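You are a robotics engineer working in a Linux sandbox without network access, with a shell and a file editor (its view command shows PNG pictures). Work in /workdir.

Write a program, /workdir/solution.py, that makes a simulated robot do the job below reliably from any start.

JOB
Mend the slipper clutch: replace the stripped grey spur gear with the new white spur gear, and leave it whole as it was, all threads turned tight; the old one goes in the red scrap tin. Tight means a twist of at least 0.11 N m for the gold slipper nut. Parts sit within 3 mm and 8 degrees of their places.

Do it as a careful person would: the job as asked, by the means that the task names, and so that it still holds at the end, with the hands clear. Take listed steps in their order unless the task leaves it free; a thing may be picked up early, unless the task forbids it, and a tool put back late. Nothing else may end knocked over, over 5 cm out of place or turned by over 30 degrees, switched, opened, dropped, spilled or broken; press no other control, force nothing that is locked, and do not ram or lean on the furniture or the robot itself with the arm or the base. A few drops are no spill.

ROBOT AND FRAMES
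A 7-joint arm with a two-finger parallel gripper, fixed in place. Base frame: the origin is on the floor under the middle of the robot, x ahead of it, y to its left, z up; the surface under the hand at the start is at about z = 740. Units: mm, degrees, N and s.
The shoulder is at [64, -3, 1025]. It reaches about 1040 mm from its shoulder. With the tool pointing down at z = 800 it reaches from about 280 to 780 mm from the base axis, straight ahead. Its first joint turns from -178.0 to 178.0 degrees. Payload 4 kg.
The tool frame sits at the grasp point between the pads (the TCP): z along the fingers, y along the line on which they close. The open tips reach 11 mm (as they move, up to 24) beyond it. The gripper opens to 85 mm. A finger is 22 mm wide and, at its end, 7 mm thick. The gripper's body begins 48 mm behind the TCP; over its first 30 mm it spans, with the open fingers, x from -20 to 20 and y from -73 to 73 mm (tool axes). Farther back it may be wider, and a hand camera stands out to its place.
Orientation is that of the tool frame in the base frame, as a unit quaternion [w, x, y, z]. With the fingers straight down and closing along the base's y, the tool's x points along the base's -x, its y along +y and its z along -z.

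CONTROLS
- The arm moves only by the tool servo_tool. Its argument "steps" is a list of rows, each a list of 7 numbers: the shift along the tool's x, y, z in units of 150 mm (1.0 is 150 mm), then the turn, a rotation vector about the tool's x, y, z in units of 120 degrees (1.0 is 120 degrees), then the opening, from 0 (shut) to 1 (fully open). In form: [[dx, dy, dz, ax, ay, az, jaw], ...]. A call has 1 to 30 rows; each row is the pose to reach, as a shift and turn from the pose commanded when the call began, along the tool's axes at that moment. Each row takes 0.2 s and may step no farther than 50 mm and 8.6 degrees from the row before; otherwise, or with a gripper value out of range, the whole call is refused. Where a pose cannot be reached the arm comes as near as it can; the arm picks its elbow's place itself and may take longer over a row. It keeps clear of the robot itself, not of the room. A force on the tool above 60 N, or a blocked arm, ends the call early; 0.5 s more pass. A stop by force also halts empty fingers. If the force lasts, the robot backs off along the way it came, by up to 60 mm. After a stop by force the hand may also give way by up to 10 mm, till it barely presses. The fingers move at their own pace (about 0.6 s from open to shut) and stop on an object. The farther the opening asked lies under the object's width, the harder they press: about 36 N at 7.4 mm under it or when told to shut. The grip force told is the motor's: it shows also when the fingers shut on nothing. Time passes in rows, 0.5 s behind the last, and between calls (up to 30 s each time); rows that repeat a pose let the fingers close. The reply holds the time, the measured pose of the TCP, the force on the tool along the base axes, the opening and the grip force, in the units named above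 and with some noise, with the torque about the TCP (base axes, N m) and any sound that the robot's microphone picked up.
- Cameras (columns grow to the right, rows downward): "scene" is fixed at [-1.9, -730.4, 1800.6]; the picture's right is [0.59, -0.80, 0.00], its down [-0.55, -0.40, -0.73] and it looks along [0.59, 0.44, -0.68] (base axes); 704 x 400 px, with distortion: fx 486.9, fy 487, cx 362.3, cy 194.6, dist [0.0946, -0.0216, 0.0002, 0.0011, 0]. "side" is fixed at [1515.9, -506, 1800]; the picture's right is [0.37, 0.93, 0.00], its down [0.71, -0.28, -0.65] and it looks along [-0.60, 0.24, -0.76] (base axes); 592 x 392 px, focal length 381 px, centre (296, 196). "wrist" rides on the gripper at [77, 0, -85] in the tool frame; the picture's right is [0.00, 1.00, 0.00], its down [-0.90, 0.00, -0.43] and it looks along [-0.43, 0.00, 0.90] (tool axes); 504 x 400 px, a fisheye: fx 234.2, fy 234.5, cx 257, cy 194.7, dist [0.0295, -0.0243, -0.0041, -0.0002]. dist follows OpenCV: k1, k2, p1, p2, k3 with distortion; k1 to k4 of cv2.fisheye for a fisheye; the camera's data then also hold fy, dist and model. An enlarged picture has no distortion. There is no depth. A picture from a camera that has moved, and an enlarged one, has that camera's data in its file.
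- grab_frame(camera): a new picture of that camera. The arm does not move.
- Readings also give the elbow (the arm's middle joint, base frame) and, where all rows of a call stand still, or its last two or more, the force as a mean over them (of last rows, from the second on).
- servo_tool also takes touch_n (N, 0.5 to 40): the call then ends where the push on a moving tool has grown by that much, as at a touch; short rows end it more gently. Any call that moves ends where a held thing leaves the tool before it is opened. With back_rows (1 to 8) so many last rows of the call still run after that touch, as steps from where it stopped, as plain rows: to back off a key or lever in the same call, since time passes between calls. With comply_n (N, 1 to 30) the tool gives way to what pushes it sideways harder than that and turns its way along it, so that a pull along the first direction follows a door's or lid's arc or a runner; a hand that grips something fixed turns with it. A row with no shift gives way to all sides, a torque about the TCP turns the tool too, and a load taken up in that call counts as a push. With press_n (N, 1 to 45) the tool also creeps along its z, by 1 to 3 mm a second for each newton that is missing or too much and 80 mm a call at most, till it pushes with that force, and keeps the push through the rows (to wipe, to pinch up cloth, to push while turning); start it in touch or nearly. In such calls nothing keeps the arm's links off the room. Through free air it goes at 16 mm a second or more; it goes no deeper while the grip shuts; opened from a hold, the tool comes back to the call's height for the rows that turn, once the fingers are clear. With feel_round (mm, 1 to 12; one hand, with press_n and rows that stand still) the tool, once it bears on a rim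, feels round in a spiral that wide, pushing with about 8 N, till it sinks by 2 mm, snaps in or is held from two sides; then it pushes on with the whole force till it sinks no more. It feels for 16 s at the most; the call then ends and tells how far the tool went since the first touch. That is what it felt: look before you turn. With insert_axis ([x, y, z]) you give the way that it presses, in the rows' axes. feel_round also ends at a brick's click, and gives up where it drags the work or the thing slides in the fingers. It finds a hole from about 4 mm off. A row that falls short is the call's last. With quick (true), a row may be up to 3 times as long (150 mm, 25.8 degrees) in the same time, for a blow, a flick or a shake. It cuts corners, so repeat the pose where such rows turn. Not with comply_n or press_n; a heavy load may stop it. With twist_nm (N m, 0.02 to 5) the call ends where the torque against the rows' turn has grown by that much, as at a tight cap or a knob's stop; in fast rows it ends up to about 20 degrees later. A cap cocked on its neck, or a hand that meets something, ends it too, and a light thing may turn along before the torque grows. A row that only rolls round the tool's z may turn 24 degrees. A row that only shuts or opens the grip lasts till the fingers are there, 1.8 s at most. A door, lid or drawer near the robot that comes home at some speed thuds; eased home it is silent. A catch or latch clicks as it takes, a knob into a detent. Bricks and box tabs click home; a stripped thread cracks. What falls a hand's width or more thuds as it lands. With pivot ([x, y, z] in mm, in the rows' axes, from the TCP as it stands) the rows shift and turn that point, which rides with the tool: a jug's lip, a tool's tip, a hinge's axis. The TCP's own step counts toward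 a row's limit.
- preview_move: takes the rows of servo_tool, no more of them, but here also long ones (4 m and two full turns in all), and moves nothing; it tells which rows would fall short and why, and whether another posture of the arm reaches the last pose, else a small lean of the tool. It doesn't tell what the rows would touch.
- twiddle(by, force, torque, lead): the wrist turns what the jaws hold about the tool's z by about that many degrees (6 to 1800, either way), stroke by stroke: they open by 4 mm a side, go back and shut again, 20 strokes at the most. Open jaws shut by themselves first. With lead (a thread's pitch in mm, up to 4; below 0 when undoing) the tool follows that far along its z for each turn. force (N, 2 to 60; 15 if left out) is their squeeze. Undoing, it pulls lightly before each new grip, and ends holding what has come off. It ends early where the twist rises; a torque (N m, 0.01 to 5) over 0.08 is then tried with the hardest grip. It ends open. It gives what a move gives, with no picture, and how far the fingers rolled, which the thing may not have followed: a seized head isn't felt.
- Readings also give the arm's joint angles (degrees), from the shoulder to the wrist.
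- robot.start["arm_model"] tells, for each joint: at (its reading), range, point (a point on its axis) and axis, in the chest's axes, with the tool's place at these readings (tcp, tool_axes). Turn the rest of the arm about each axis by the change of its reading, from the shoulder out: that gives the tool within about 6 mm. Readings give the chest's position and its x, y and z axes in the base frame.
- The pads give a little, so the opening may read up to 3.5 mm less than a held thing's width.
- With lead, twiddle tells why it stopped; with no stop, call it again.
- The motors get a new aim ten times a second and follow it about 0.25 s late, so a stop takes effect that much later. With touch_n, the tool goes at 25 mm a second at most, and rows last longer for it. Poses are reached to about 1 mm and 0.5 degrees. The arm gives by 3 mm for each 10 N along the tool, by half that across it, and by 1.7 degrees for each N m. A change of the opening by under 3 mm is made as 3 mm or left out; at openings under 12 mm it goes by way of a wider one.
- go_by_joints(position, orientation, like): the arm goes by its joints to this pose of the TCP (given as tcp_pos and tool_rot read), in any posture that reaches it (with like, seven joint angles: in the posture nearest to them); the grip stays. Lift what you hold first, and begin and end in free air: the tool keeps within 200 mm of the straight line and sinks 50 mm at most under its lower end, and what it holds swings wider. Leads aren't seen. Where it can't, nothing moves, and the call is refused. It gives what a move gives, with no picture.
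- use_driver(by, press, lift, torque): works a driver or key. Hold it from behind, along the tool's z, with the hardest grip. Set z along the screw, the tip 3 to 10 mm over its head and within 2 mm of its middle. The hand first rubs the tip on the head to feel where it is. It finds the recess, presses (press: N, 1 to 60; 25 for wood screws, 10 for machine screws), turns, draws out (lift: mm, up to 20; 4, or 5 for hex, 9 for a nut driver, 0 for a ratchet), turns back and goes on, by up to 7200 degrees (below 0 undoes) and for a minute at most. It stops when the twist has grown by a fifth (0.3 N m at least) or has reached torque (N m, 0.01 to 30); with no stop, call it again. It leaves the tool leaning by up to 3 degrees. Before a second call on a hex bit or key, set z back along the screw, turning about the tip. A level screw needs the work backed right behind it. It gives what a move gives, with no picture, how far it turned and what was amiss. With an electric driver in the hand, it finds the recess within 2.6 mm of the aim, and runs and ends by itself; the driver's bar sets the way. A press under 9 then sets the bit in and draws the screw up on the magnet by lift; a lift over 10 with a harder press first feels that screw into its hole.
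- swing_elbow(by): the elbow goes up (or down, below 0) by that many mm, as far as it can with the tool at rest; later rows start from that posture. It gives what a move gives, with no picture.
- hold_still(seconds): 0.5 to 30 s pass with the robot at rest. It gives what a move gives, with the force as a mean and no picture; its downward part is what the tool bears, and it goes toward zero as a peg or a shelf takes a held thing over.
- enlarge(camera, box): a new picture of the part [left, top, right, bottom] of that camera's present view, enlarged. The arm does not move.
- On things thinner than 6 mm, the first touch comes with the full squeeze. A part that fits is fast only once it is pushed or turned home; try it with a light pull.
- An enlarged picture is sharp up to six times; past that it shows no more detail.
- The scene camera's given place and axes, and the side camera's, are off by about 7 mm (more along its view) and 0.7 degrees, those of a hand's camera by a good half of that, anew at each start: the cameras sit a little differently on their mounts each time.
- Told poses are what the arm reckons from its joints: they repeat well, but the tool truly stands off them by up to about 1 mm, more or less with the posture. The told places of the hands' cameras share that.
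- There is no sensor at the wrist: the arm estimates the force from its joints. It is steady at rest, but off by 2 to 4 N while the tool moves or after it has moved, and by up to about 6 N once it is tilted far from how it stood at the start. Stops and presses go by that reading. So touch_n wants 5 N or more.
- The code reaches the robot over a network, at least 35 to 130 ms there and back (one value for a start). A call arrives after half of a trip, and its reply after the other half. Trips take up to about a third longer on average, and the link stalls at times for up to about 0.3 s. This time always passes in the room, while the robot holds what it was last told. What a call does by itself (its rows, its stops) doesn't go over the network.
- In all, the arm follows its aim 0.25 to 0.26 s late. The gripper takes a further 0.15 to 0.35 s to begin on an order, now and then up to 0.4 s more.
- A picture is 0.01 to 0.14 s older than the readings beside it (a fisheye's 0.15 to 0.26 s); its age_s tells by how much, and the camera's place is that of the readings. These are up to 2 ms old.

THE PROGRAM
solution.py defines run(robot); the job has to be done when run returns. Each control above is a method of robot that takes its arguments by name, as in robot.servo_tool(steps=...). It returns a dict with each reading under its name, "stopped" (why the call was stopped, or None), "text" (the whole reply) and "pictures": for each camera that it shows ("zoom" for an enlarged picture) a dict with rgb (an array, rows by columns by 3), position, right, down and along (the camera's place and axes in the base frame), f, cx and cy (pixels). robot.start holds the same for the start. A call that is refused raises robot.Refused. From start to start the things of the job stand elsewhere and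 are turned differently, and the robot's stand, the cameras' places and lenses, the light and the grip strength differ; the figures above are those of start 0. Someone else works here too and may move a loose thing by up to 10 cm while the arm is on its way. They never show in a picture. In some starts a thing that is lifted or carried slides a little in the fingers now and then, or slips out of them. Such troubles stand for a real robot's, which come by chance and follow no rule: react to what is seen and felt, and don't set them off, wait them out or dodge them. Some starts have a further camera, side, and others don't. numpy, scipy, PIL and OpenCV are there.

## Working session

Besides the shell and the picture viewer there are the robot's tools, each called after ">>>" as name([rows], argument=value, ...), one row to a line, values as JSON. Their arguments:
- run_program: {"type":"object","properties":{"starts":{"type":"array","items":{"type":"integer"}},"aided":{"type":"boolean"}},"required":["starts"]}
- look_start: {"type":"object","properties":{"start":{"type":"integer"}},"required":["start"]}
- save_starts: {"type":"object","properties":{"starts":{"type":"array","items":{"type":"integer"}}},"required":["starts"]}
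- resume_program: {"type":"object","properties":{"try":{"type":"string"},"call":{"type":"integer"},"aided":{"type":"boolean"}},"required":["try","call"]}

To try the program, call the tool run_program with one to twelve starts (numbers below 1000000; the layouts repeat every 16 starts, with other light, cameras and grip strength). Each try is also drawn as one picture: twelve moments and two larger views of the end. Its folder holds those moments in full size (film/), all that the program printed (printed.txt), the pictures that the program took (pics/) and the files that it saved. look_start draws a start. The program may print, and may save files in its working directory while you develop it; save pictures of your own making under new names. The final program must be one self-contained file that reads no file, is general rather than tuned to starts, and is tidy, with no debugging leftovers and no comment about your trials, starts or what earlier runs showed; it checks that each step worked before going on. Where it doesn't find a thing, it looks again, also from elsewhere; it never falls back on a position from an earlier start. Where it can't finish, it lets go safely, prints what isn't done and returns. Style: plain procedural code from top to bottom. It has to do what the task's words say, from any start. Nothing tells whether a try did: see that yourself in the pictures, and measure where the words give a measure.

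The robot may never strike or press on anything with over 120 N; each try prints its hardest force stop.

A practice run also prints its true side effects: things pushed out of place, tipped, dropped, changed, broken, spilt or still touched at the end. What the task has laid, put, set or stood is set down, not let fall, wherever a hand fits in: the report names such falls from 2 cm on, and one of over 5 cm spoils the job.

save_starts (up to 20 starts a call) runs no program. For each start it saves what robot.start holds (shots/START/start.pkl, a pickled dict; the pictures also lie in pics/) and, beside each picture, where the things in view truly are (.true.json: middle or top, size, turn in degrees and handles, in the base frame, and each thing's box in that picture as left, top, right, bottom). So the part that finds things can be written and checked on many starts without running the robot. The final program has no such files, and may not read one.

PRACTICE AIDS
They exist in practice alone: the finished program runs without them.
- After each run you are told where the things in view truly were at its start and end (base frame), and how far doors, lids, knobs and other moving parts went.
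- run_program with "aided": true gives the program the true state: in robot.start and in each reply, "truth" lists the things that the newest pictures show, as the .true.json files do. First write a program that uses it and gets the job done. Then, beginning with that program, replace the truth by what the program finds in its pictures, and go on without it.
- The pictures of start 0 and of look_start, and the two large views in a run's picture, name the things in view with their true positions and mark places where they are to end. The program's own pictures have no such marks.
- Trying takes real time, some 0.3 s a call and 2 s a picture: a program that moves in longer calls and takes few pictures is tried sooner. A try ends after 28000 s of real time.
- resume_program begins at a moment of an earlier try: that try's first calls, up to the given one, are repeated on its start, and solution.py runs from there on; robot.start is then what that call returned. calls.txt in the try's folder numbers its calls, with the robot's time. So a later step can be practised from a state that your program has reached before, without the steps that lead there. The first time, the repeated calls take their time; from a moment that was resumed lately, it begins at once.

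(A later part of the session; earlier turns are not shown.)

>>> run_program(starts=[500,501,502,503,504,505,506,507,508,509,510,511], aided=false)

```text
start 500: the program ran to its end; ended at 814 s after 342 calls; force stops 0; side effects: none; picture: runs/038_start500/film.png
truly, at the start (base frame, mm): new white spur gear middle [520.0, 95.0, 761.0], turned -45.0 degrees; black gear cover middle [708.0, -25.0, 843.0], turned -45.0 degrees; red scrap tin top [637.0, 105.0, 754.0], turned 112.0 degrees; short blue spring middle [429.0, 204.0, 758.0], turned -45.0 degrees; white spring divider middle [467.0, 167.0, 753.0], turned -45.0 degrees; long red spring middle [472.0, 247.0, 765.0], turned -45.0 degrees; gold shock body middle [431.0, 282.0, 767.0], turned -45.0 degrees; gold spring cup middle [509.0, 209.0, 754.0], turned -45.0 degrees; red scrap tin middle [637.0, 105.0, 759.0], turned 112.0 degrees; shock stand middle [361.0, 358.0, 767.0], turned -45.0 degrees; grey parts board middle [361.0, 358.0, 753.0], turned -45.0 degrees; test gearbox middle [704.0, -21.0, 804.0], turned -45.0 degrees; blue parts board middle [704.0, -21.0, 751.0], turned -45.0 degrees
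truly, at the end (base frame, mm): new white spur gear middle [704.0, -21.0, 831.0], turned -45.0 degrees; black gear cover middle [708.0, -26.0, 843.0], turned -45.0 degrees; stripped grey spur gear middle [637.0, 105.0, 757.0], turned 22.0 degrees; red scrap tin top [637.0, 105.0, 754.0], turned 112.0 degrees; red scrap tin middle [637.0, 105.0, 759.0], turned 112.0 degrees; test gearbox middle [703.0, -21.0, 804.0], turned -45.0 degrees; gold spring cup middle [509.0, 209.0, 754.0], turned -45.0 degrees; white spring divider middle [467.0, 167.0, 753.0], turned -45.0 degrees; blue parts board middle [704.0, -21.0, 751.0], turned -45.0 degrees; black rod end middle [531.0, 269.0, 761.0], turned -45.0 degrees; long red spring middle [472.0, 247.0, 765.0], turned -45.0 degrees; short blue spring middle [429.0, 204.0, 758.0], turned -45.0 degrees; gold shock body middle [431.0, 282.0, 767.0], turned -45.0 degrees; slipper clutch leaflet middle [906.0, 175.0, 873.0], turned -60.0 degrees; shock stand middle [361.0, 358.0, 767.0], turned -45.0 degrees; grey parts board middle [361.0, 358.0, 753.0], turned -45.0 degrees
Done.

start 501: the program ran to its end; ended at 813 s after 319 calls; force stops 0; side effects: none; picture: runs/038_start501/film.png
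truly, at the start (base frame, mm): new white spur gear middle [335.0, -250.0, 761.0], turned -90.0 degrees; black gear cover middle [383.0, -469.0, 843.0], turned -90.0 degrees; red scrap tin top [445.0, -274.0, 754.0], turned -90.0 degrees
truly, at the end (base frame, mm): new white spur gear middle [383.0, -462.0, 831.0], turned -91.0 degrees; black gear cover middle [383.0, -469.0, 843.0], turned -90.0 degrees; stripped grey spur gear middle [445.0, -275.0, 757.0], turned 180.0 degrees; red scrap tin top [445.0, -274.0, 754.0], turned -90.0 degrees; red scrap tin middle [445.0, -274.0, 759.0], turned -90.0 degrees; black rod end middle [466.0, -135.0, 761.0], turned -90.0 degrees; gold spring cup middle [408.0, -162.0, 754.0], turned -90.0 degrees; long red spring middle [408.0, -109.0, 765.0], turned -90.0 degrees; white spring divider middle [348.0, -162.0, 753.0], turned -90.0 degrees; test gearbox middle [383.0, -462.0, 804.0], turned -90.0 degrees; short blue spring middle [348.0, -109.0, 758.0], turned -90.0 degrees; blue parts board middle [383.0, -462.0, 751.0], turned -90.0 degrees; gold shock body middle [405.0, -55.0, 767.0], turned -90.0 degrees; slipper clutch leaflet middle [632.0, -558.0, 873.0], turned -94.0 degrees; shock stand middle [408.0, 48.0, 767.0], turned -90.0 degrees; shock pair leaflet middle [667.0, 48.0, 873.0], turned -90.0 degrees
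Done.

start 502: the program ran to its end; ended at 847 s after 342 calls; force stops 0; side effects: none; picture: runs/038_start502/film.png
truly, at the start (base frame, mm): new white spur gear middle [385.0, -350.0, 761.0], turned -90.0 degrees; black gear cover middle [433.0, -569.0, 843.0], turned -90.0 degrees; red scrap tin top [495.0, -374.0, 754.0], turned -90.0 degrees
truly, at the end (base frame, mm): new white spur gear middle [433.0, -562.0, 831.0], turned -90.0 degrees; black gear cover middle [433.0, -569.0, 843.0], turned -90.0 degrees; stripped grey spur gear middle [496.0, -375.0, 757.0], turned -171.0 degrees; red scrap tin top [495.0, -374.0, 754.0], turned -90.0 degrees; red scrap tin middle [495.0, -374.0, 759.0], turned -90.0 degrees; black rod end middle [516.0, -235.0, 761.0], turned -90.0 degrees; gold spring cup middle [458.0, -262.0, 754.0], turned -90.0 degrees; long red spring middle [458.0, -209.0, 765.0], turned -90.0 degrees; white spring divider middle [398.0, -262.0, 753.0], turned -90.0 degrees; test gearbox middle [433.0, -562.0, 804.0], turned -90.0 degrees; short blue spring middle [398.0, -209.0, 758.0], turned -90.0 degrees; blue parts board middle [433.0, -562.0, 751.0], turned -90.0 degrees; gold shock body middle [455.0, -155.0, 767.0], turned -90.0 degrees; slipper clutch leaflet middle [744.0, -570.0, 873.0], turned -70.0 degrees; shock stand middle [458.0, -52.0, 767.0], turned -90.0 degrees; shock pair leaflet middle [717.0, -52.0, 873.0], turned -90.0 degrees
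Done.

start 503: the program ran to its end; ended at 822 s after 320 calls; force stops 0; side effects: none; picture: runs/038_start503/film.png
truly, at the start (base frame, mm): new white spur gear middle [484.0, 131.0, 761.0], turned -45.0 degrees; black gear cover middle [673.0, 10.0, 843.0], turned -45.0 degrees; red scrap tin top [623.0, 156.0, 754.0], turned 139.0 degrees; gold shock body middle [396.0, 318.0, 767.0], turned -45.0 degrees; shock stand middle [325.0, 393.0, 767.0], turned -45.0 degrees; long red spring middle [436.0, 282.0, 765.0], turned -45.0 degrees; grey parts board middle [325.0, 393.0, 753.0], turned -45.0 degrees; white spring divider middle [431.0, 202.0, 753.0], turned -45.0 degrees; gold spring cup middle [474.0, 245.0, 754.0], turned -45.0 degrees; shock pair leaflet middle [508.0, 576.0, 873.0], turned -45.0 degrees
truly, at the end (base frame, mm): new white spur gear middle [669.0, 15.0, 831.0], turned -44.0 degrees; black gear cover middle [673.0, 10.0, 843.0], turned -45.0 degrees; stripped grey spur gear middle [624.0, 156.0, 757.0], turned -132.0 degrees; red scrap tin top [623.0, 156.0, 754.0], turned 139.0 degrees; red scrap tin middle [623.0, 156.0, 759.0], turned 139.0 degrees; test gearbox middle [668.0, 15.0, 804.0], turned -45.0 degrees; blue parts board middle [668.0, 15.0, 751.0], turned -45.0 degrees; gold spring cup middle [474.0, 245.0, 754.0], turned -45.0 degrees; black rod end middle [496.0, 305.0, 761.0], turned -45.0 degrees; slipper clutch leaflet middle [898.0, 199.0, 873.0], turned -41.0 degrees; white spring divider middle [431.0, 202.0, 753.0], turned -45.0 degrees; long red spring middle [436.0, 282.0, 765.0], turned -45.0 degrees; short blue spring middle [394.0, 240.0, 758.0], turned -45.0 degrees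; gold shock body middle [396.0, 318.0, 767.0], turned -45.0 degrees; shock stand middle [325.0, 393.0, 767.0], turned -45.0 degrees; shock pair leaflet middle [508.0, 576.0, 873.0], turned -45.0 degrees
Done.

start 504: the program ran to its end; ended at 781 s after 317 calls; force stops 0; side effects: none; picture: runs/038_start504/film.png
truly, at the start (base frame, mm): new white spur gear middle [520.0, 95.0, 761.0], turned -45.0 degrees; black gear cover middle [708.0, -25.0, 843.0], turned -45.0 degrees; red scrap tin top [633.0, 114.0, 754.0], turned -128.0 degrees; long red spring middle [472.0, 247.0, 765.0], turned -45.0 degrees; gold shock body middle [431.0, 282.0, 767.0], turned -45.0 degrees; gold spring cup middle [509.0, 209.0, 754.0], turned -45.0 degrees; short blue spring middle [429.0, 204.0, 758.0], turned -45.0 degrees; white spring divider middle [467.0, 167.0, 753.0], turned -45.0 degrees; shock stand middle [361.0, 358.0, 767.0], turned -45.0 degrees; grey parts board middle [361.0, 358.0, 753.0], turned -45.0 degrees; shock pair leaflet middle [544.0, 541.0, 873.0], turned -45.0 degrees; red scrap tin middle [633.0, 114.0, 759.0], turned -128.0 degrees
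truly, at the end (base frame, mm): new white spur gear middle [704.0, -21.0, 831.0], turned -46.0 degrees; black gear cover middle [708.0, -25.0, 843.0], turned -44.0 degrees; stripped grey spur gear middle [633.0, 113.0, 757.0], turned -72.0 degrees; red scrap tin top [633.0, 114.0, 754.0], turned -128.0 degrees; red scrap tin middle [633.0, 114.0, 759.0], turned -128.0 degrees; gold spring cup middle [509.0, 209.0, 754.0], turned -45.0 degrees; black rod end middle [531.0, 269.0, 761.0], turned -45.0 degrees; long red spring middle [472.0, 247.0, 765.0], turned -45.0 degrees; test gearbox middle [704.0, -21.0, 804.0], turned -45.0 degrees; short blue spring middle [429.0, 204.0, 758.0], turned -45.0 degrees; blue parts board middle [704.0, -21.0, 751.0], turned -45.0 degrees; gold shock body middle [431.0, 282.0, 767.0], turned -45.0 degrees; slipper clutch leaflet middle [881.0, 229.0, 873.0], turned -33.0 degrees; shock stand middle [361.0, 358.0, 767.0], turned -45.0 degrees; grey parts board middle [361.0, 358.0, 753.0], turned -45.0 degrees; shock pair leaflet middle [544.0, 541.0, 873.0], turned -45.0 degrees
Done.

start 505: the program ran to its end; ended at 886 s after 396 calls; force stops 0; side effects: none; picture: runs/038_start505/film.png
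truly, at the start (base frame, mm): new white spur gear middle [335.0, -250.0, 761.0], turned -90.0 degrees; black gear cover middle [383.0, -469.0, 843.0], turned -90.0 degrees; red scrap tin top [429.0, -309.0, 754.0], turned -21.0 degrees; test gearbox middle [383.0, -462.0, 804.0], turned -90.0 degrees; white spring divider middle [348.0, -162.0, 753.0], turned -90.0 degrees; red scrap tin middle [429.0, -309.0, 759.0], turned -21.0 degrees; blue parts board middle [383.0, -462.0, 751.0], turned -90.0 degrees; gold spring cup middle [408.0, -162.0, 754.0], turned -90.0 degrees
truly, at the end (base frame, mm): new white spur gear middle [384.0, -462.0, 831.0], turned -90.0 degrees; black gear cover middle [383.0, -469.0, 843.0], turned -90.0 degrees; stripped grey spur gear middle [429.0, -309.0, 757.0], turned -111.0 degrees; red scrap tin top [429.0, -309.0, 754.0], turned -21.0 degrees; red scrap tin middle [429.0, -309.0, 759.0], turned -21.0 degrees; gold spring cup middle [408.0, -162.0, 754.0], turned -90.0 degrees; black rod end middle [466.0, -135.0, 761.0], turned -90.0 degrees; white spring divider middle [348.0, -162.0, 753.0], turned -90.0 degrees; long red spring middle [408.0, -109.0, 765.0], turned -90.0 degrees; short blue spring middle [348.0, -109.0, 758.0], turned -90.0 degrees; test gearbox middle [383.0, -462.0, 804.0], turned -90.0 degrees; gold shock body middle [405.0, -55.0, 767.0], turned -90.0 degrees; blue parts board middle [383.0, -462.0, 751.0], turned -90.0 degrees; slipper clutch leaflet middle [612.0, -486.0, 873.0], turned -92.0 degrees; shock stand middle [408.0, 48.0, 767.0], turned -90.0 degrees; grey parts board middle [408.0, 48.0, 753.0], turned -90.0 degrees
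Done.

start 506: the program ran to its end; ended at 805 s after 315 calls; force stops 0; side effects: none; picture: runs/038_start506/film.png
truly, at the start (base frame, mm): new white spur gear middle [555.0, 60.0, 761.0], turned -45.0 degrees; black gear cover middle [744.0, -61.0, 843.0], turned -45.0 degrees; red scrap tin top [660.0, 112.0, 754.0], turned 73.0 degrees; gold shock body middle [467.0, 247.0, 767.0], turned -45.0 degrees; long red spring middle [507.0, 211.0, 765.0], turned -45.0 degrees; short blue spring middle [465.0, 169.0, 758.0], turned -45.0 degrees; shock stand middle [396.0, 322.0, 767.0], turned -45.0 degrees; gold spring cup middle [545.0, 174.0, 754.0], turned -45.0 degrees; grey parts board middle [396.0, 322.0, 753.0], turned -45.0 degrees; white spring divider middle [502.0, 131.0, 753.0], turned -45.0 degrees; shock pair leaflet middle [579.0, 505.0, 873.0], turned -45.0 degrees; red scrap tin middle [660.0, 112.0, 759.0], turned 73.0 degrees
truly, at the end (base frame, mm): new white spur gear middle [739.0, -56.0, 831.0], turned -44.0 degrees; black gear cover middle [744.0, -61.0, 843.0], turned -45.0 degrees; stripped grey spur gear middle [661.0, 112.0, 757.0], turned -19.0 degrees; red scrap tin top [661.0, 112.0, 754.0], turned 73.0 degrees; red scrap tin middle [661.0, 112.0, 759.0], turned 73.0 degrees; gold spring cup middle [545.0, 174.0, 754.0], turned -45.0 degrees; black rod end middle [566.0, 234.0, 761.0], turned -45.0 degrees; white spring divider middle [502.0, 131.0, 753.0], turned -45.0 degrees; long red spring middle [507.0, 211.0, 765.0], turned -45.0 degrees; short blue spring middle [465.0, 169.0, 758.0], turned -45.0 degrees; gold shock body middle [467.0, 247.0, 767.0], turned -45.0 degrees; test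 gearbox middle [739.0, -56.0, 804.0], turned -45.0 degrees; blue parts board middle [739.0, -56.0, 751.0], turned -45.0 degrees; shock stand middle [396.0, 322.0, 767.0], turned -45.0 degrees; grey parts board middle [396.0, 322.0, 753.0], turned -45.0 degrees; slipper clutch leaflet middle [963.0, 116.0, 873.0], turned -52.0 degrees
Done.

start 507: the program ran to its end; ended at 810 s after 321 calls; force stops 0; side effects: none; picture: runs/038_start507/film.png
truly, at the start (base frame, mm): new white spur gear middle [385.0, -350.0, 761.0], turned -90.0 degrees; black gear cover middle [433.0, -569.0, 843.0], turned -90.0 degrees; red scrap tin top [314.0, -471.0, 752.0], turned 82.0 degrees; gold shock body middle [455.0, -155.0, 767.0], turned -90.0 degrees; long red spring middle [458.0, -209.0, 765.0], turned -90.0 degrees; shock stand middle [458.0, -52.0, 767.0], turned -90.0 degrees; short blue spring middle [398.0, -209.0, 758.0], turned -90.0 degrees; grey parts board middle [458.0, -52.0, 753.0], turned -90.0 degrees; gold spring cup middle [458.0, -262.0, 754.0], turned -90.0 degrees; white spring divider middle [398.0, -262.0, 753.0], turned -90.0 degrees; shock pair leaflet middle [717.0, -52.0, 873.0], turned -90.0 degrees
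truly, at the end (base frame, mm): new white spur gear middle [433.0, -562.0, 831.0], turned -89.0 degrees; black gear cover middle [433.0, -569.0, 843.0], turned -90.0 degrees; stripped grey spur gear middle [310.0, -471.0, 755.0], turned -6.0 degrees; red scrap tin top [312.0, -471.0, 752.0], turned 83.0 degrees; red scrap tin middle [311.0, -471.0, 757.0], turned 83.0 degrees; test gearbox middle [433.0, -562.0, 804.0], turned -90.0 degrees; blue parts board middle [433.0, -562.0, 751.0], turned -90.0 degrees; white spring divider middle [398.0, -262.0, 753.0], turned -90.0 degrees; gold spring cup middle [458.0, -262.0, 754.0], turned -90.0 degrees; short blue spring middle [398.0, -209.0, 758.0], turned -90.0 degrees; long red spring middle [458.0, -209.0, 765.0], turned -90.0 degrees; black rod end middle [516.0, -235.0, 761.0], turned -90.0 degrees; gold shock body middle [455.0, -155.0, 767.0], turned -90.0 degrees
Done.

start 508: the program ran to its end; ended at 824 s after 329 calls; force stops 0; side effects: none; picture: runs/038_start508/film.png
truly, at the start (base frame, mm): new white spur gear middle [520.0, 166.0, 761.0], turned -45.0 degrees; black gear cover middle [708.0, 45.0, 843.0], turned -45.0 degrees; red scrap tin top [615.0, 227.0, 754.0], turned -45.0 degrees; test gearbox middle [704.0, 50.0, 804.0], turned -45.0 degrees; white spring divider middle [467.0, 237.0, 753.0], turned -45.0 degrees; blue parts board middle [704.0, 50.0, 751.0], turned -45.0 degrees; short blue spring middle [429.0, 275.0, 758.0], turned -45.0 degrees
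truly, at the end (base frame, mm): new white spur gear middle [704.0, 50.0, 831.0], turned -45.0 degrees; black gear cover middle [708.0, 45.0, 843.0], turned -45.0 degrees; stripped grey spur gear middle [615.0, 228.0, 757.0], turned 45.0 degrees; red scrap tin top [615.0, 227.0, 754.0], turned -45.0 degrees; red scrap tin middle [615.0, 227.0, 759.0], turned -45.0 degrees; gold spring cup middle [509.0, 280.0, 754.0], turned -45.0 degrees; white spring divider middle [467.0, 237.0, 753.0], turned -45.0 degrees; black rod end middle [531.0, 340.0, 761.0], turned -45.0 degrees; long red spring middle [472.0, 317.0, 765.0], turned -45.0 degrees; test gearbox middle [704.0, 50.0, 804.0], turned -45.0 degrees; short blue spring middle [429.0, 275.0, 758.0], turned -45.0 degrees; blue parts board middle [704.0, 50.0, 751.0], turned -45.0 degrees; gold shock body middle [431.0, 353.0, 767.0], turned -45.0 degrees; slipper clutch leaflet middle [902.0, 223.0, 873.0], turned -35.0 degrees; shock stand middle [361.0, 428.0, 767.0], turned -45.0 degrees; grey parts board middle [361.0, 428.0, 753.0], turned -45.0 degrees
Done.

start 509: the program ran to its end; ended at 809 s after 317 calls; force stops 0; side effects: none; picture: runs/038_start509/film.png
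truly, at the start (base frame, mm): new white spur gear middle [520.0, 166.0, 761.0], turned -45.0 degrees; black gear cover middle [708.0, 45.0, 843.0], turned -45.0 degrees; red scrap tin top [646.0, 204.0, 754.0], turned -57.0 degrees; long red spring middle [472.0, 317.0, 765.0], turned -45.0 degrees; gold spring cup middle [509.0, 280.0, 754.0], turned -45.0 degrees; white spring divider middle [467.0, 237.0, 753.0], turned -45.0 degrees; gold shock body middle [431.0, 353.0, 767.0], turned -45.0 degrees; black rod end middle [531.0, 340.0, 761.0], turned -45.0 degrees; red scrap tin middle [646.0, 204.0, 759.0], turned -57.0 degrees; shock stand middle [361.0, 428.0, 767.0], turned -45.0 degrees; grey parts board middle [361.0, 428.0, 753.0], turned -45.0 degrees; test gearbox middle [704.0, 50.0, 804.0], turned -45.0 degrees; shock pair leaflet middle [544.0, 611.0, 873.0], turned -45.0 degrees; blue parts board middle [704.0, 50.0, 751.0], turned -45.0 degrees
truly, at the end (base frame, mm): new white spur gear middle [704.0, 50.0, 831.0], turned -45.0 degrees; black gear cover middle [708.0, 45.0, 843.0], turned -45.0 degrees; stripped grey spur gear middle [646.0, 203.0, 757.0], turned -127.0 degrees; red scrap tin top [646.0, 204.0, 754.0], turned -57.0 degrees; red scrap tin middle [646.0, 204.0, 759.0], turned -57.0 degrees; test gearbox middle [704.0, 50.0, 804.0], turned -45.0 degrees; slipper clutch leaflet middle [902.0, 310.0, 873.0], turned -44.0 degrees; gold spring cup middle [509.0, 280.0, 754.0], turned -45.0 degrees; black rod end middle [531.0, 340.0, 761.0], turned -45.0 degrees; blue parts board middle [704.0, 50.0, 751.0], turned -45.0 degrees; white spring divider middle [467.0, 237.0, 753.0], turned -45.0 degrees; long red spring middle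 [472.0, 317.0, 765.0], turned -45.0 degrees; short blue spring middle [429.0, 275.0, 758.0], turned -45.0 degrees; gold shock body middle [431.0, 353.0, 767.0], turned -45.0 degrees; shock stand middle [361.0, 428.0, 767.0], turned -45.0 degrees; shock pair leaflet middle [544.0, 611.0, 873.0], turned -45.0 degrees
Done.

start 510: the program ran to its end; ended at 816 s after 332 calls; force stops 0; side effects: none; picture: runs/038_start510/film.png
truly, at the start (base frame, mm): new white spur gear middle [385.0, -200.0, 761.0], turned -90.0 degrees; black gear cover middle [433.0, -419.0, 843.0], turned -90.0 degrees; red scrap tin top [480.0, -271.0, 754.0], turned 135.0 degrees; long red spring middle [458.0, -59.0, 765.0], turned -90.0 degrees; gold shock body middle [455.0, -5.0, 767.0], turned -90.0 degrees; black rod end middle [516.0, -85.0, 761.0], turned -90.0 degrees; gold spring cup middle [458.0, -112.0, 754.0], turned -90.0 degrees; white spring divider middle [398.0, -112.0, 753.0], turned -90.0 degrees; shock stand middle [458.0, 98.0, 767.0], turned -90.0 degrees; grey parts board middle [458.0, 98.0, 753.0], turned -90.0 degrees; shock pair leaflet middle [717.0, 98.0, 873.0], turned -90.0 degrees; red scrap tin middle [480.0, -271.0, 759.0], turned 135.0 degrees; test gearbox middle [433.0, -412.0, 804.0], turned -90.0 degrees
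truly, at the end (base frame, mm): new white spur gear middle [434.0, -412.0, 831.0], turned -91.0 degrees; black gear cover middle [433.0, -419.0, 843.0], turned -90.0 degrees; stripped grey spur gear middle [482.0, -271.0, 757.0], turned -143.0 degrees; red scrap tin top [480.0, -271.0, 754.0], turned 135.0 degrees; red scrap tin middle [480.0, -271.0, 759.0], turned 135.0 degrees; gold spring cup middle [458.0, -112.0, 754.0], turned -90.0 degrees; black rod end middle [516.0, -85.0, 761.0], turned -90.0 degrees; test gearbox middle [433.0, -412.0, 804.0], turned -90.0 degrees; white spring divider middle [398.0, -112.0, 753.0], turned -90.0 degrees; long red spring middle [458.0, -59.0, 765.0], turned -90.0 degrees; blue parts board middle [433.0, -412.0, 751.0], turned -90.0 degrees; short blue spring middle [398.0, -59.0, 758.0], turned -90.0 degrees; slipper clutch leaflet middle [744.0, -382.0, 873.0], turned -82.0 degrees; gold shock body middle [455.0, -5.0, 767.0], turned -90.0 degrees; shock stand middle [458.0, 98.0, 767.0], turned -90.0 degrees; grey parts board middle [458.0, 98.0, 753.0], turned -90.0 degrees
Done.

start 511: the program ran to its end; ended at 791 s after 321 calls; force stops 0; side effects: none; picture: runs/038_start511/film.png
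truly, at the start (base frame, mm): new white spur gear middle [335.0, -250.0, 761.0], turned -90.0 degrees; black gear cover middle [383.0, -469.0, 843.0], turned -90.0 degrees; red scrap tin top [445.0, -274.0, 754.0], turned -90.0 degrees; gold spring cup middle [408.0, -162.0, 754.0], turned -90.0 degrees; long red spring middle [408.0, -109.0, 765.0], turned -90.0 degrees; red scrap tin middle [445.0, -274.0, 759.0], turned -90.0 degrees; white spring divider middle [348.0, -162.0, 753.0], turned -90.0 degrees; short blue spring middle [348.0, -109.0, 758.0], turned -90.0 degrees; gold shock body middle [405.0, -55.0, 767.0], turned -90.0 degrees; test gearbox middle [383.0, -462.0, 804.0], turned -90.0 degrees; shock stand middle [408.0, 48.0, 767.0], turned -90.0 degrees; blue parts board middle [383.0, -462.0, 751.0], turned -90.0 degrees; grey parts board middle [408.0, 48.0, 753.0], turned -90.0 degrees
truly, at the end (base frame, mm): new white spur gear middle [383.0, -462.0, 831.0], turned -91.0 degrees; black gear cover middle [383.0, -469.0, 843.0], turned -89.0 degrees; stripped grey spur gear middle [445.0, -273.0, 757.0], turned -1.0 degrees; red scrap tin top [445.0, -274.0, 754.0], turned -90.0 degrees; red scrap tin middle [445.0, -274.0, 759.0], turned -90.0 degrees; black rod end middle [466.0, -135.0, 761.0], turned -90.0 degrees; gold spring cup middle [408.0, -162.0, 754.0], turned -90.0 degrees; long red spring middle [408.0, -109.0, 765.0], turned -90.0 degrees; white spring divider middle [348.0, -162.0, 753.0], turned -90.0 degrees; test gearbox middle [383.0, -462.0, 804.0], turned -90.0 degrees; short blue spring middle [348.0, -109.0, 758.0], turned -90.0 degrees; blue parts board middle [383.0, -462.0, 751.0], turned -90.0 degrees;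 gold shock body middle [405.0, -55.0, 767.0], turned -90.0 degrees; slipper clutch leaflet middle [661.0, -519.0, 873.0], turned -93.0 degrees; shock stand middle [408.0, 48.0, 767.0], turned -90.0 degrees; shock pair leaflet middle [667.0, 48.0, 873.0], turned -90.0 degrees
Done.
```

View /workdir/runs/037_start337/film.png

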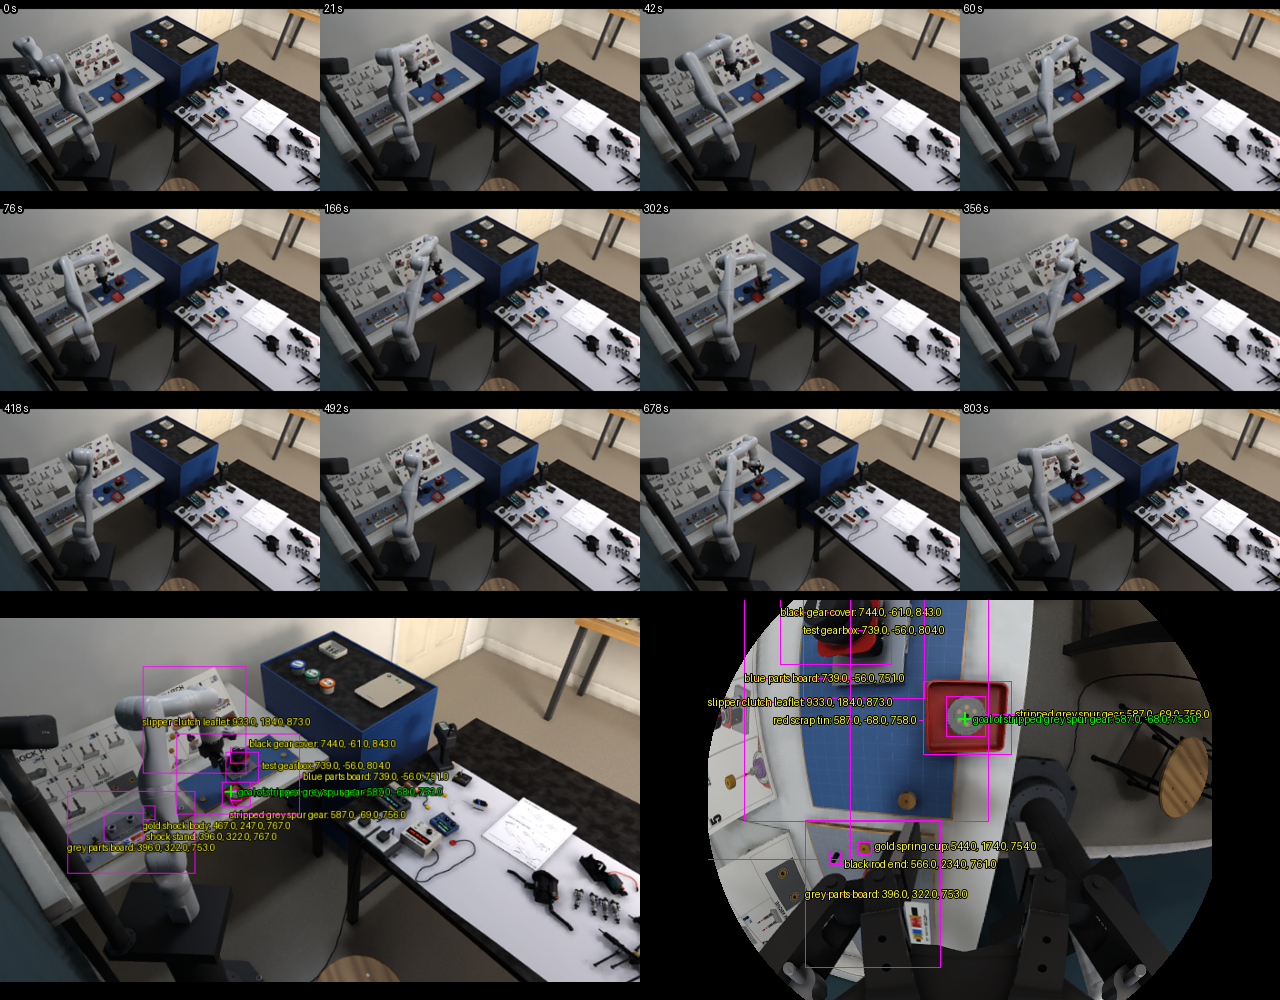

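```bash
cd /workdir && ls runs/038_start505 | head; head -5 runs/038_start505/calls.txt | cut -c1-250; grep -n twiddle runs/038_start505/calls.txt | cut -c1-260; for n in 500 501 502 503 504 505 506 507 508 509 510 511; do echo "$n: $(wc -l < runs/038_start$n/calls.txt) calls, $(ls runs/038_start$n/pics/*.png | wc -l) pics, wide $(grep -c grab_frame runs/038_start$n/calls.txt), twiddle $(grep -c twiddle runs/038_start$n/calls.txt), $(cat runs/038_start$n/printed.txt)"; done
```

```text
calls.txt
film
film.png
pics
printed.txt
solution.py
1 4.4 s go_by_joints
2 5.6 s servo_tool
3 6.5 s servo_tool
4 7.5 s hold_still
5 7.6 s grab_frame
71:71 159.2 s twiddle
72:72 227.9 s twiddle
73:73 278.6 s twiddle
340:340 690.6 s twiddle
341:341 762.8 s twiddle
342:342 812.5 s twiddle
343:343 824.2 s twiddle
500: 342 calls, 72 pics, wide 7, twiddle 7, Done.
501: 319 calls, 67 pics, wide 6, twiddle 7, Done.
502: 342 calls, 73 pics, wide 7, twiddle 7, Done.
503: 320 calls, 67 pics, wide 6, twiddle 7, Done.
504: 317 calls, 67 pics, wide 6, twiddle 7, Done.
505: 396 calls, 81 pics, wide 8, twiddle 7, Done.
506: 315 calls, 67 pics, wide 6, twiddle 7, Done.
507: 321 calls, 67 pics, wide 6, twiddle 7, Done.
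508: 329 calls, 70 pics, wide 7, twiddle 7, Done.
509: 317 calls, 67 pics, wide 6, twiddle 7, Done.
510: 332 calls, 69 pics, wide 6, twiddle 7, Done.
511: 321 calls, 67 pics, wide 6, twiddle 7, Done.
```

```bash
cd /workdir && cat mont.py; cat > dev/sheet.py <<'EOF'
import sys,glob,cv2,numpy as np,os
run,out=sys.argv[1:3]; lo,hi=(int(sys.argv[3]),int(sys.argv[4])) if len(sys.argv)>3 else (0,9999)
size=int(sys.argv[5]) if len(sys.argv)>5 else 128
fs=[f for f in sorted(glob.glob(f'runs/{run}/pics/*.png')) if ('zoom' in f or 'wrist' in f) and lo<=int(os.path.basename(f)[:3])<=hi]
cols=1536//size; T=[]
for f in fs:
    im=cv2.resize(cv2.imread(f),(size,size),interpolation=cv2.INTER_AREA)
    cv2.putText(im,os.path.basename(f)[:3],(2,12),0,0.45,(0,0,0),3); cv2.putText(im,os.path.basename(f)[:3],(2,12),0,0.45,(0,255,255),1); T.append(im)
while len(T)%cols: T.append(np.zeros_like(T[0]))
cv2.imwrite(out,np.vstack([np.hstack(T[i:i+cols]) for i in range(0,len(T),cols)]))
EOF
for n in 500 502 505 508 510; do python dev/sheet.py 038_start$n s$n.png; done; ls runs/038_start505/pics | head -12
```

```text
import sys,cv2,numpy as np,glob
out=sys.argv[1]; cols=int(sys.argv[2]); h=int(sys.argv[3]); fs=sys.argv[4:]
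ims=[]
for f in fs:
    i=cv2.imread(f)
    if i is None: print('missing',f); continue
    i=cv2.resize(i,(int(i.shape[1]*h/i.shape[0]),h),interpolation=cv2.INTER_CUBIC if h>i.shape[0] else cv2.INTER_AREA)
    cv2.putText(i,'/'.join(f.split('/')[1:])[-40:],(3,14),0,0.45,(0,255,255),1); ims.append(i)
w=max(i.shape[1] for i in ims)
ims=[np.pad(i,((0,0),(0,w-i.shape[1]),(0,0))) for i in ims]
while len(ims)%cols: ims.append(ims[0]*0)
cv2.imwrite(out,np.vstack([np.hstack(ims[k:k+cols]) for k in range(0,len(ims),cols)]))
000_scene.json
000_scene.png
000_side.json
000_side.png
000_wrist.json
000_wrist.png
006_wrist.json
006_wrist.png
009_wrist.json
009_wrist.png
010_zoom.json
010_zoom.png
```

View /workdir/s505.png

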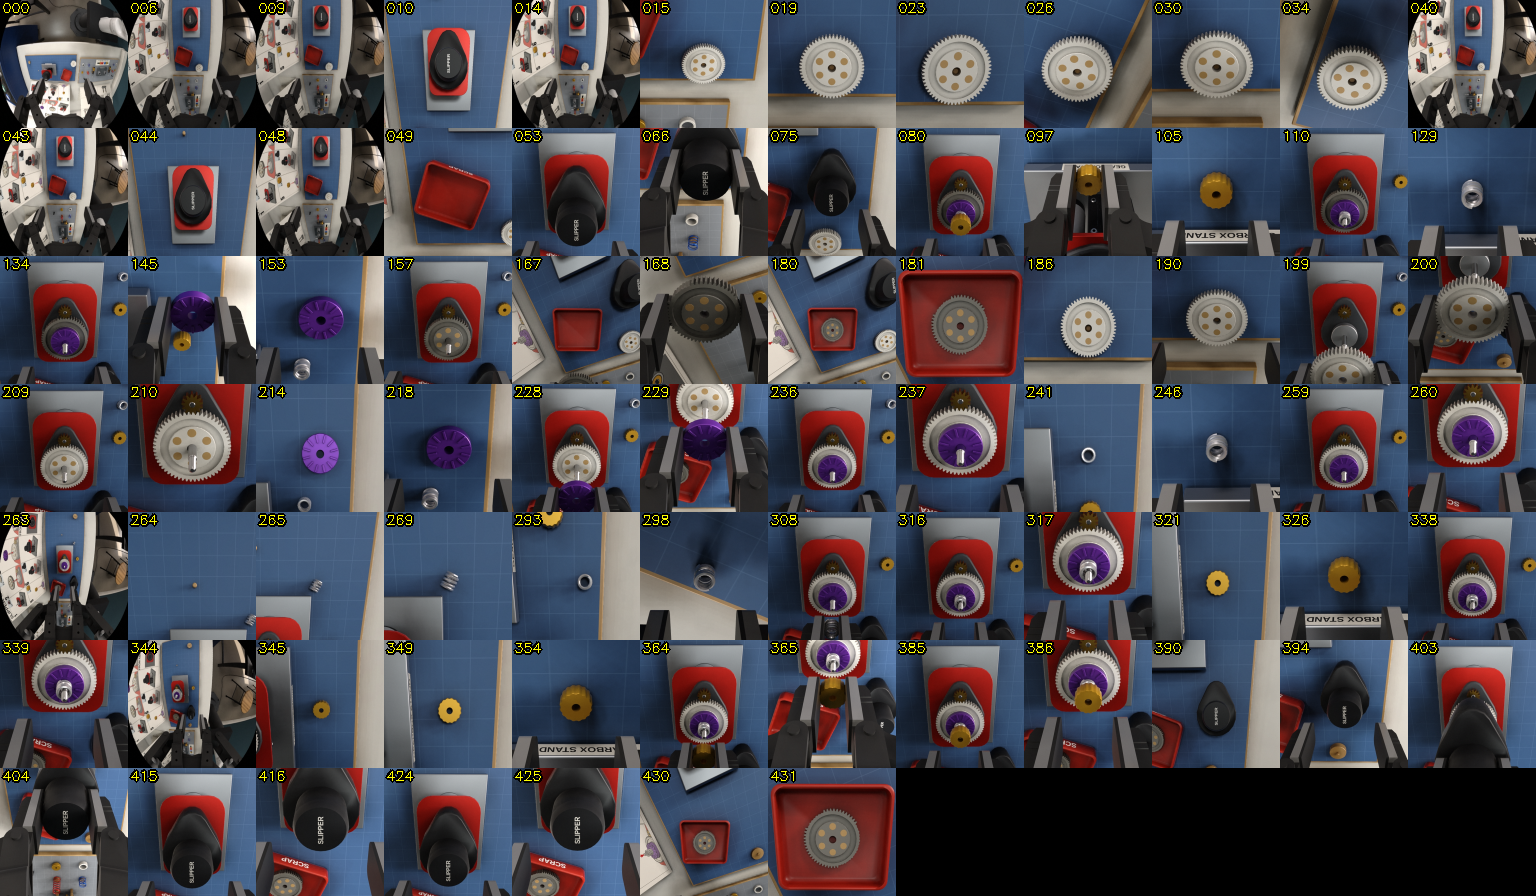

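View /workdir/s502.png

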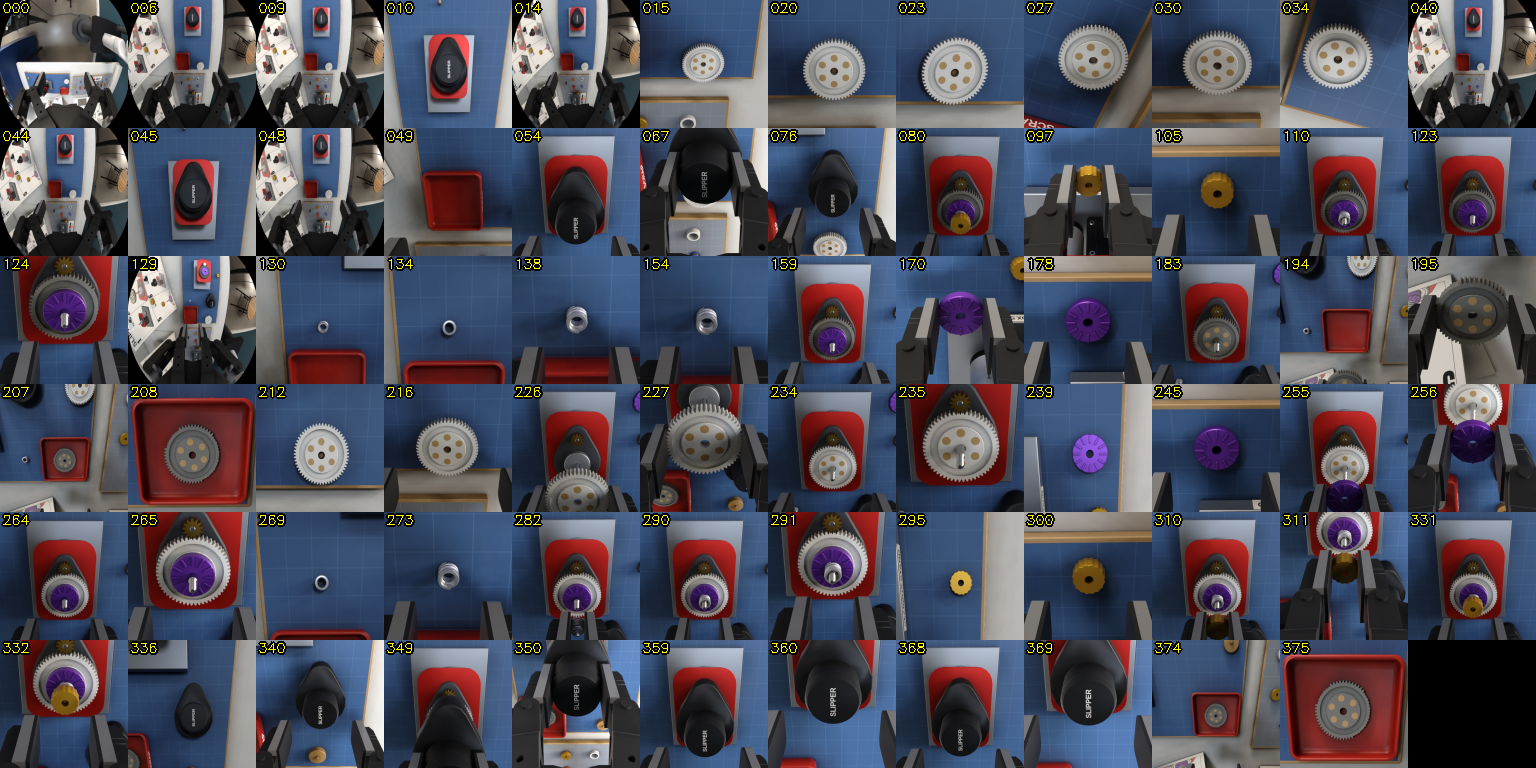

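View /workdir/s500.png

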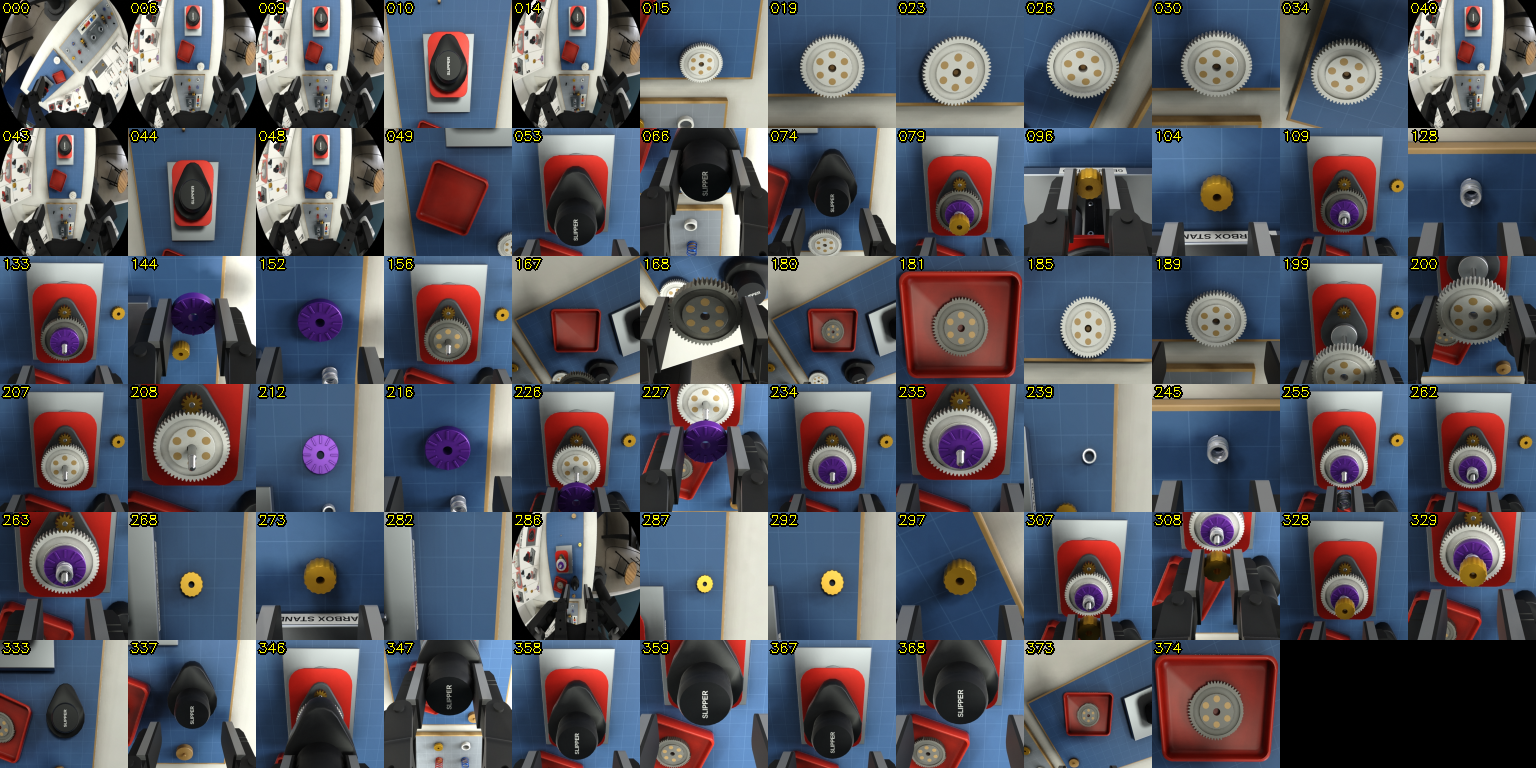

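View /workdir/s508.png

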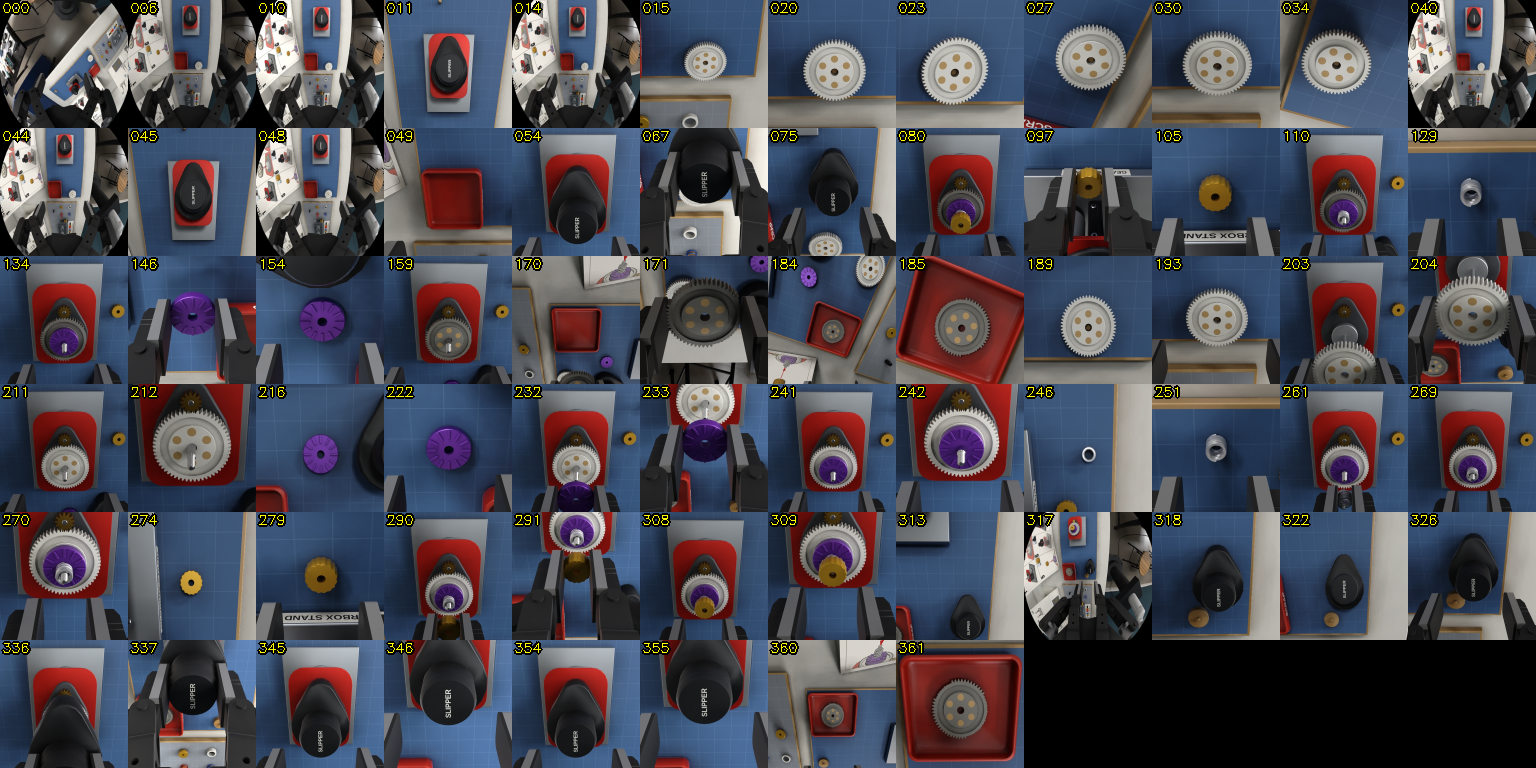

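View /workdir/s510.png

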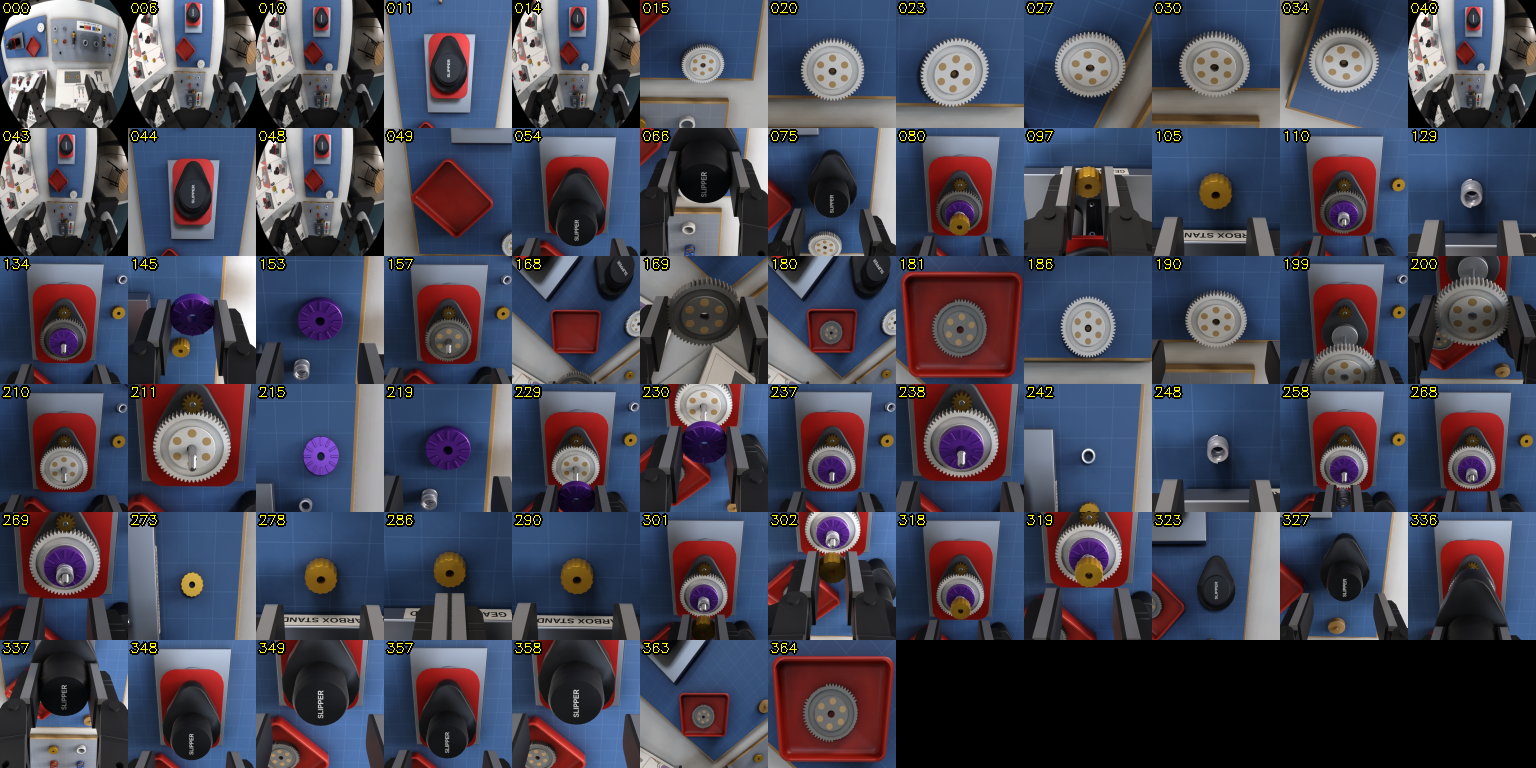

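```bash
cd /workdir && python - <<'EOF'
import glob,cv2,numpy as np
rows=[]
for n in (501,503,504,506,507,509,511):
    fs=[f for f in sorted(glob.glob(f'runs/038_start{n}/pics/*.png')) if 'zoom' in f or 'wrist' in f]
    T=[cv2.resize(cv2.imread(fs[i]),(150,150),interpolation=cv2.INTER_AREA) for i in (-30,-29,-28,-22,-17,-11,-3,-1)]
    cv2.putText(T[0],str(n),(2,14),0,0.55,(0,255,255),2); rows.append(np.hstack(T))
cv2.imwrite('stages.png',np.vstack(rows))
EOF
cmp solution.py runs/038_start511/solution.py && echo same; grep -n "open(\|pickle\|imread\|imwrite\|truth\|print(" solution.py; grep -n "^\s*#" solution.py | cut -c1-150
```

```text
same
726:def footprint(name):
740:            x, half_length, half_width = footprint(name)
793:    middle, half_length, half_width = footprint(name)
1136:        print('Not set down on a free place:', trouble)
1160:        print('Done.')
1162:        print(f'Not done: {trouble}. Left to do:', ', '.join(f'{name} ({put.__name__})' for name, put in steps) or 'old gear (scrap)')
1166:        print('The hand is not clear:', trouble)
18:# seat: height of the foot on the gearbox; grip: height of the TCP over the foot; width: as the fingers read it.
29:# Boxes as (x, y, half length, half width, top). In the blue board's axes: its long edges, its two bosses and its pin,
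30:# the grey board beside it and the leaflet that leans away behind it. In the gearbox's axes: base, mount, gears and shaft.
40:# ---------------------------------------------------------------- shapes
98:# ---------------------------------------------------------------- pictures
365:# ---------------------------------------------------------------- the arm
514:# ---------------------------------------------------------------- finding things
724:# ---------------------------------------------------------------- room for the hand
817:# ---------------------------------------------------------------- holding parts
955:# ---------------------------------------------------------------- putting parts down
1096:# ---------------------------------------------------------------- the job
```

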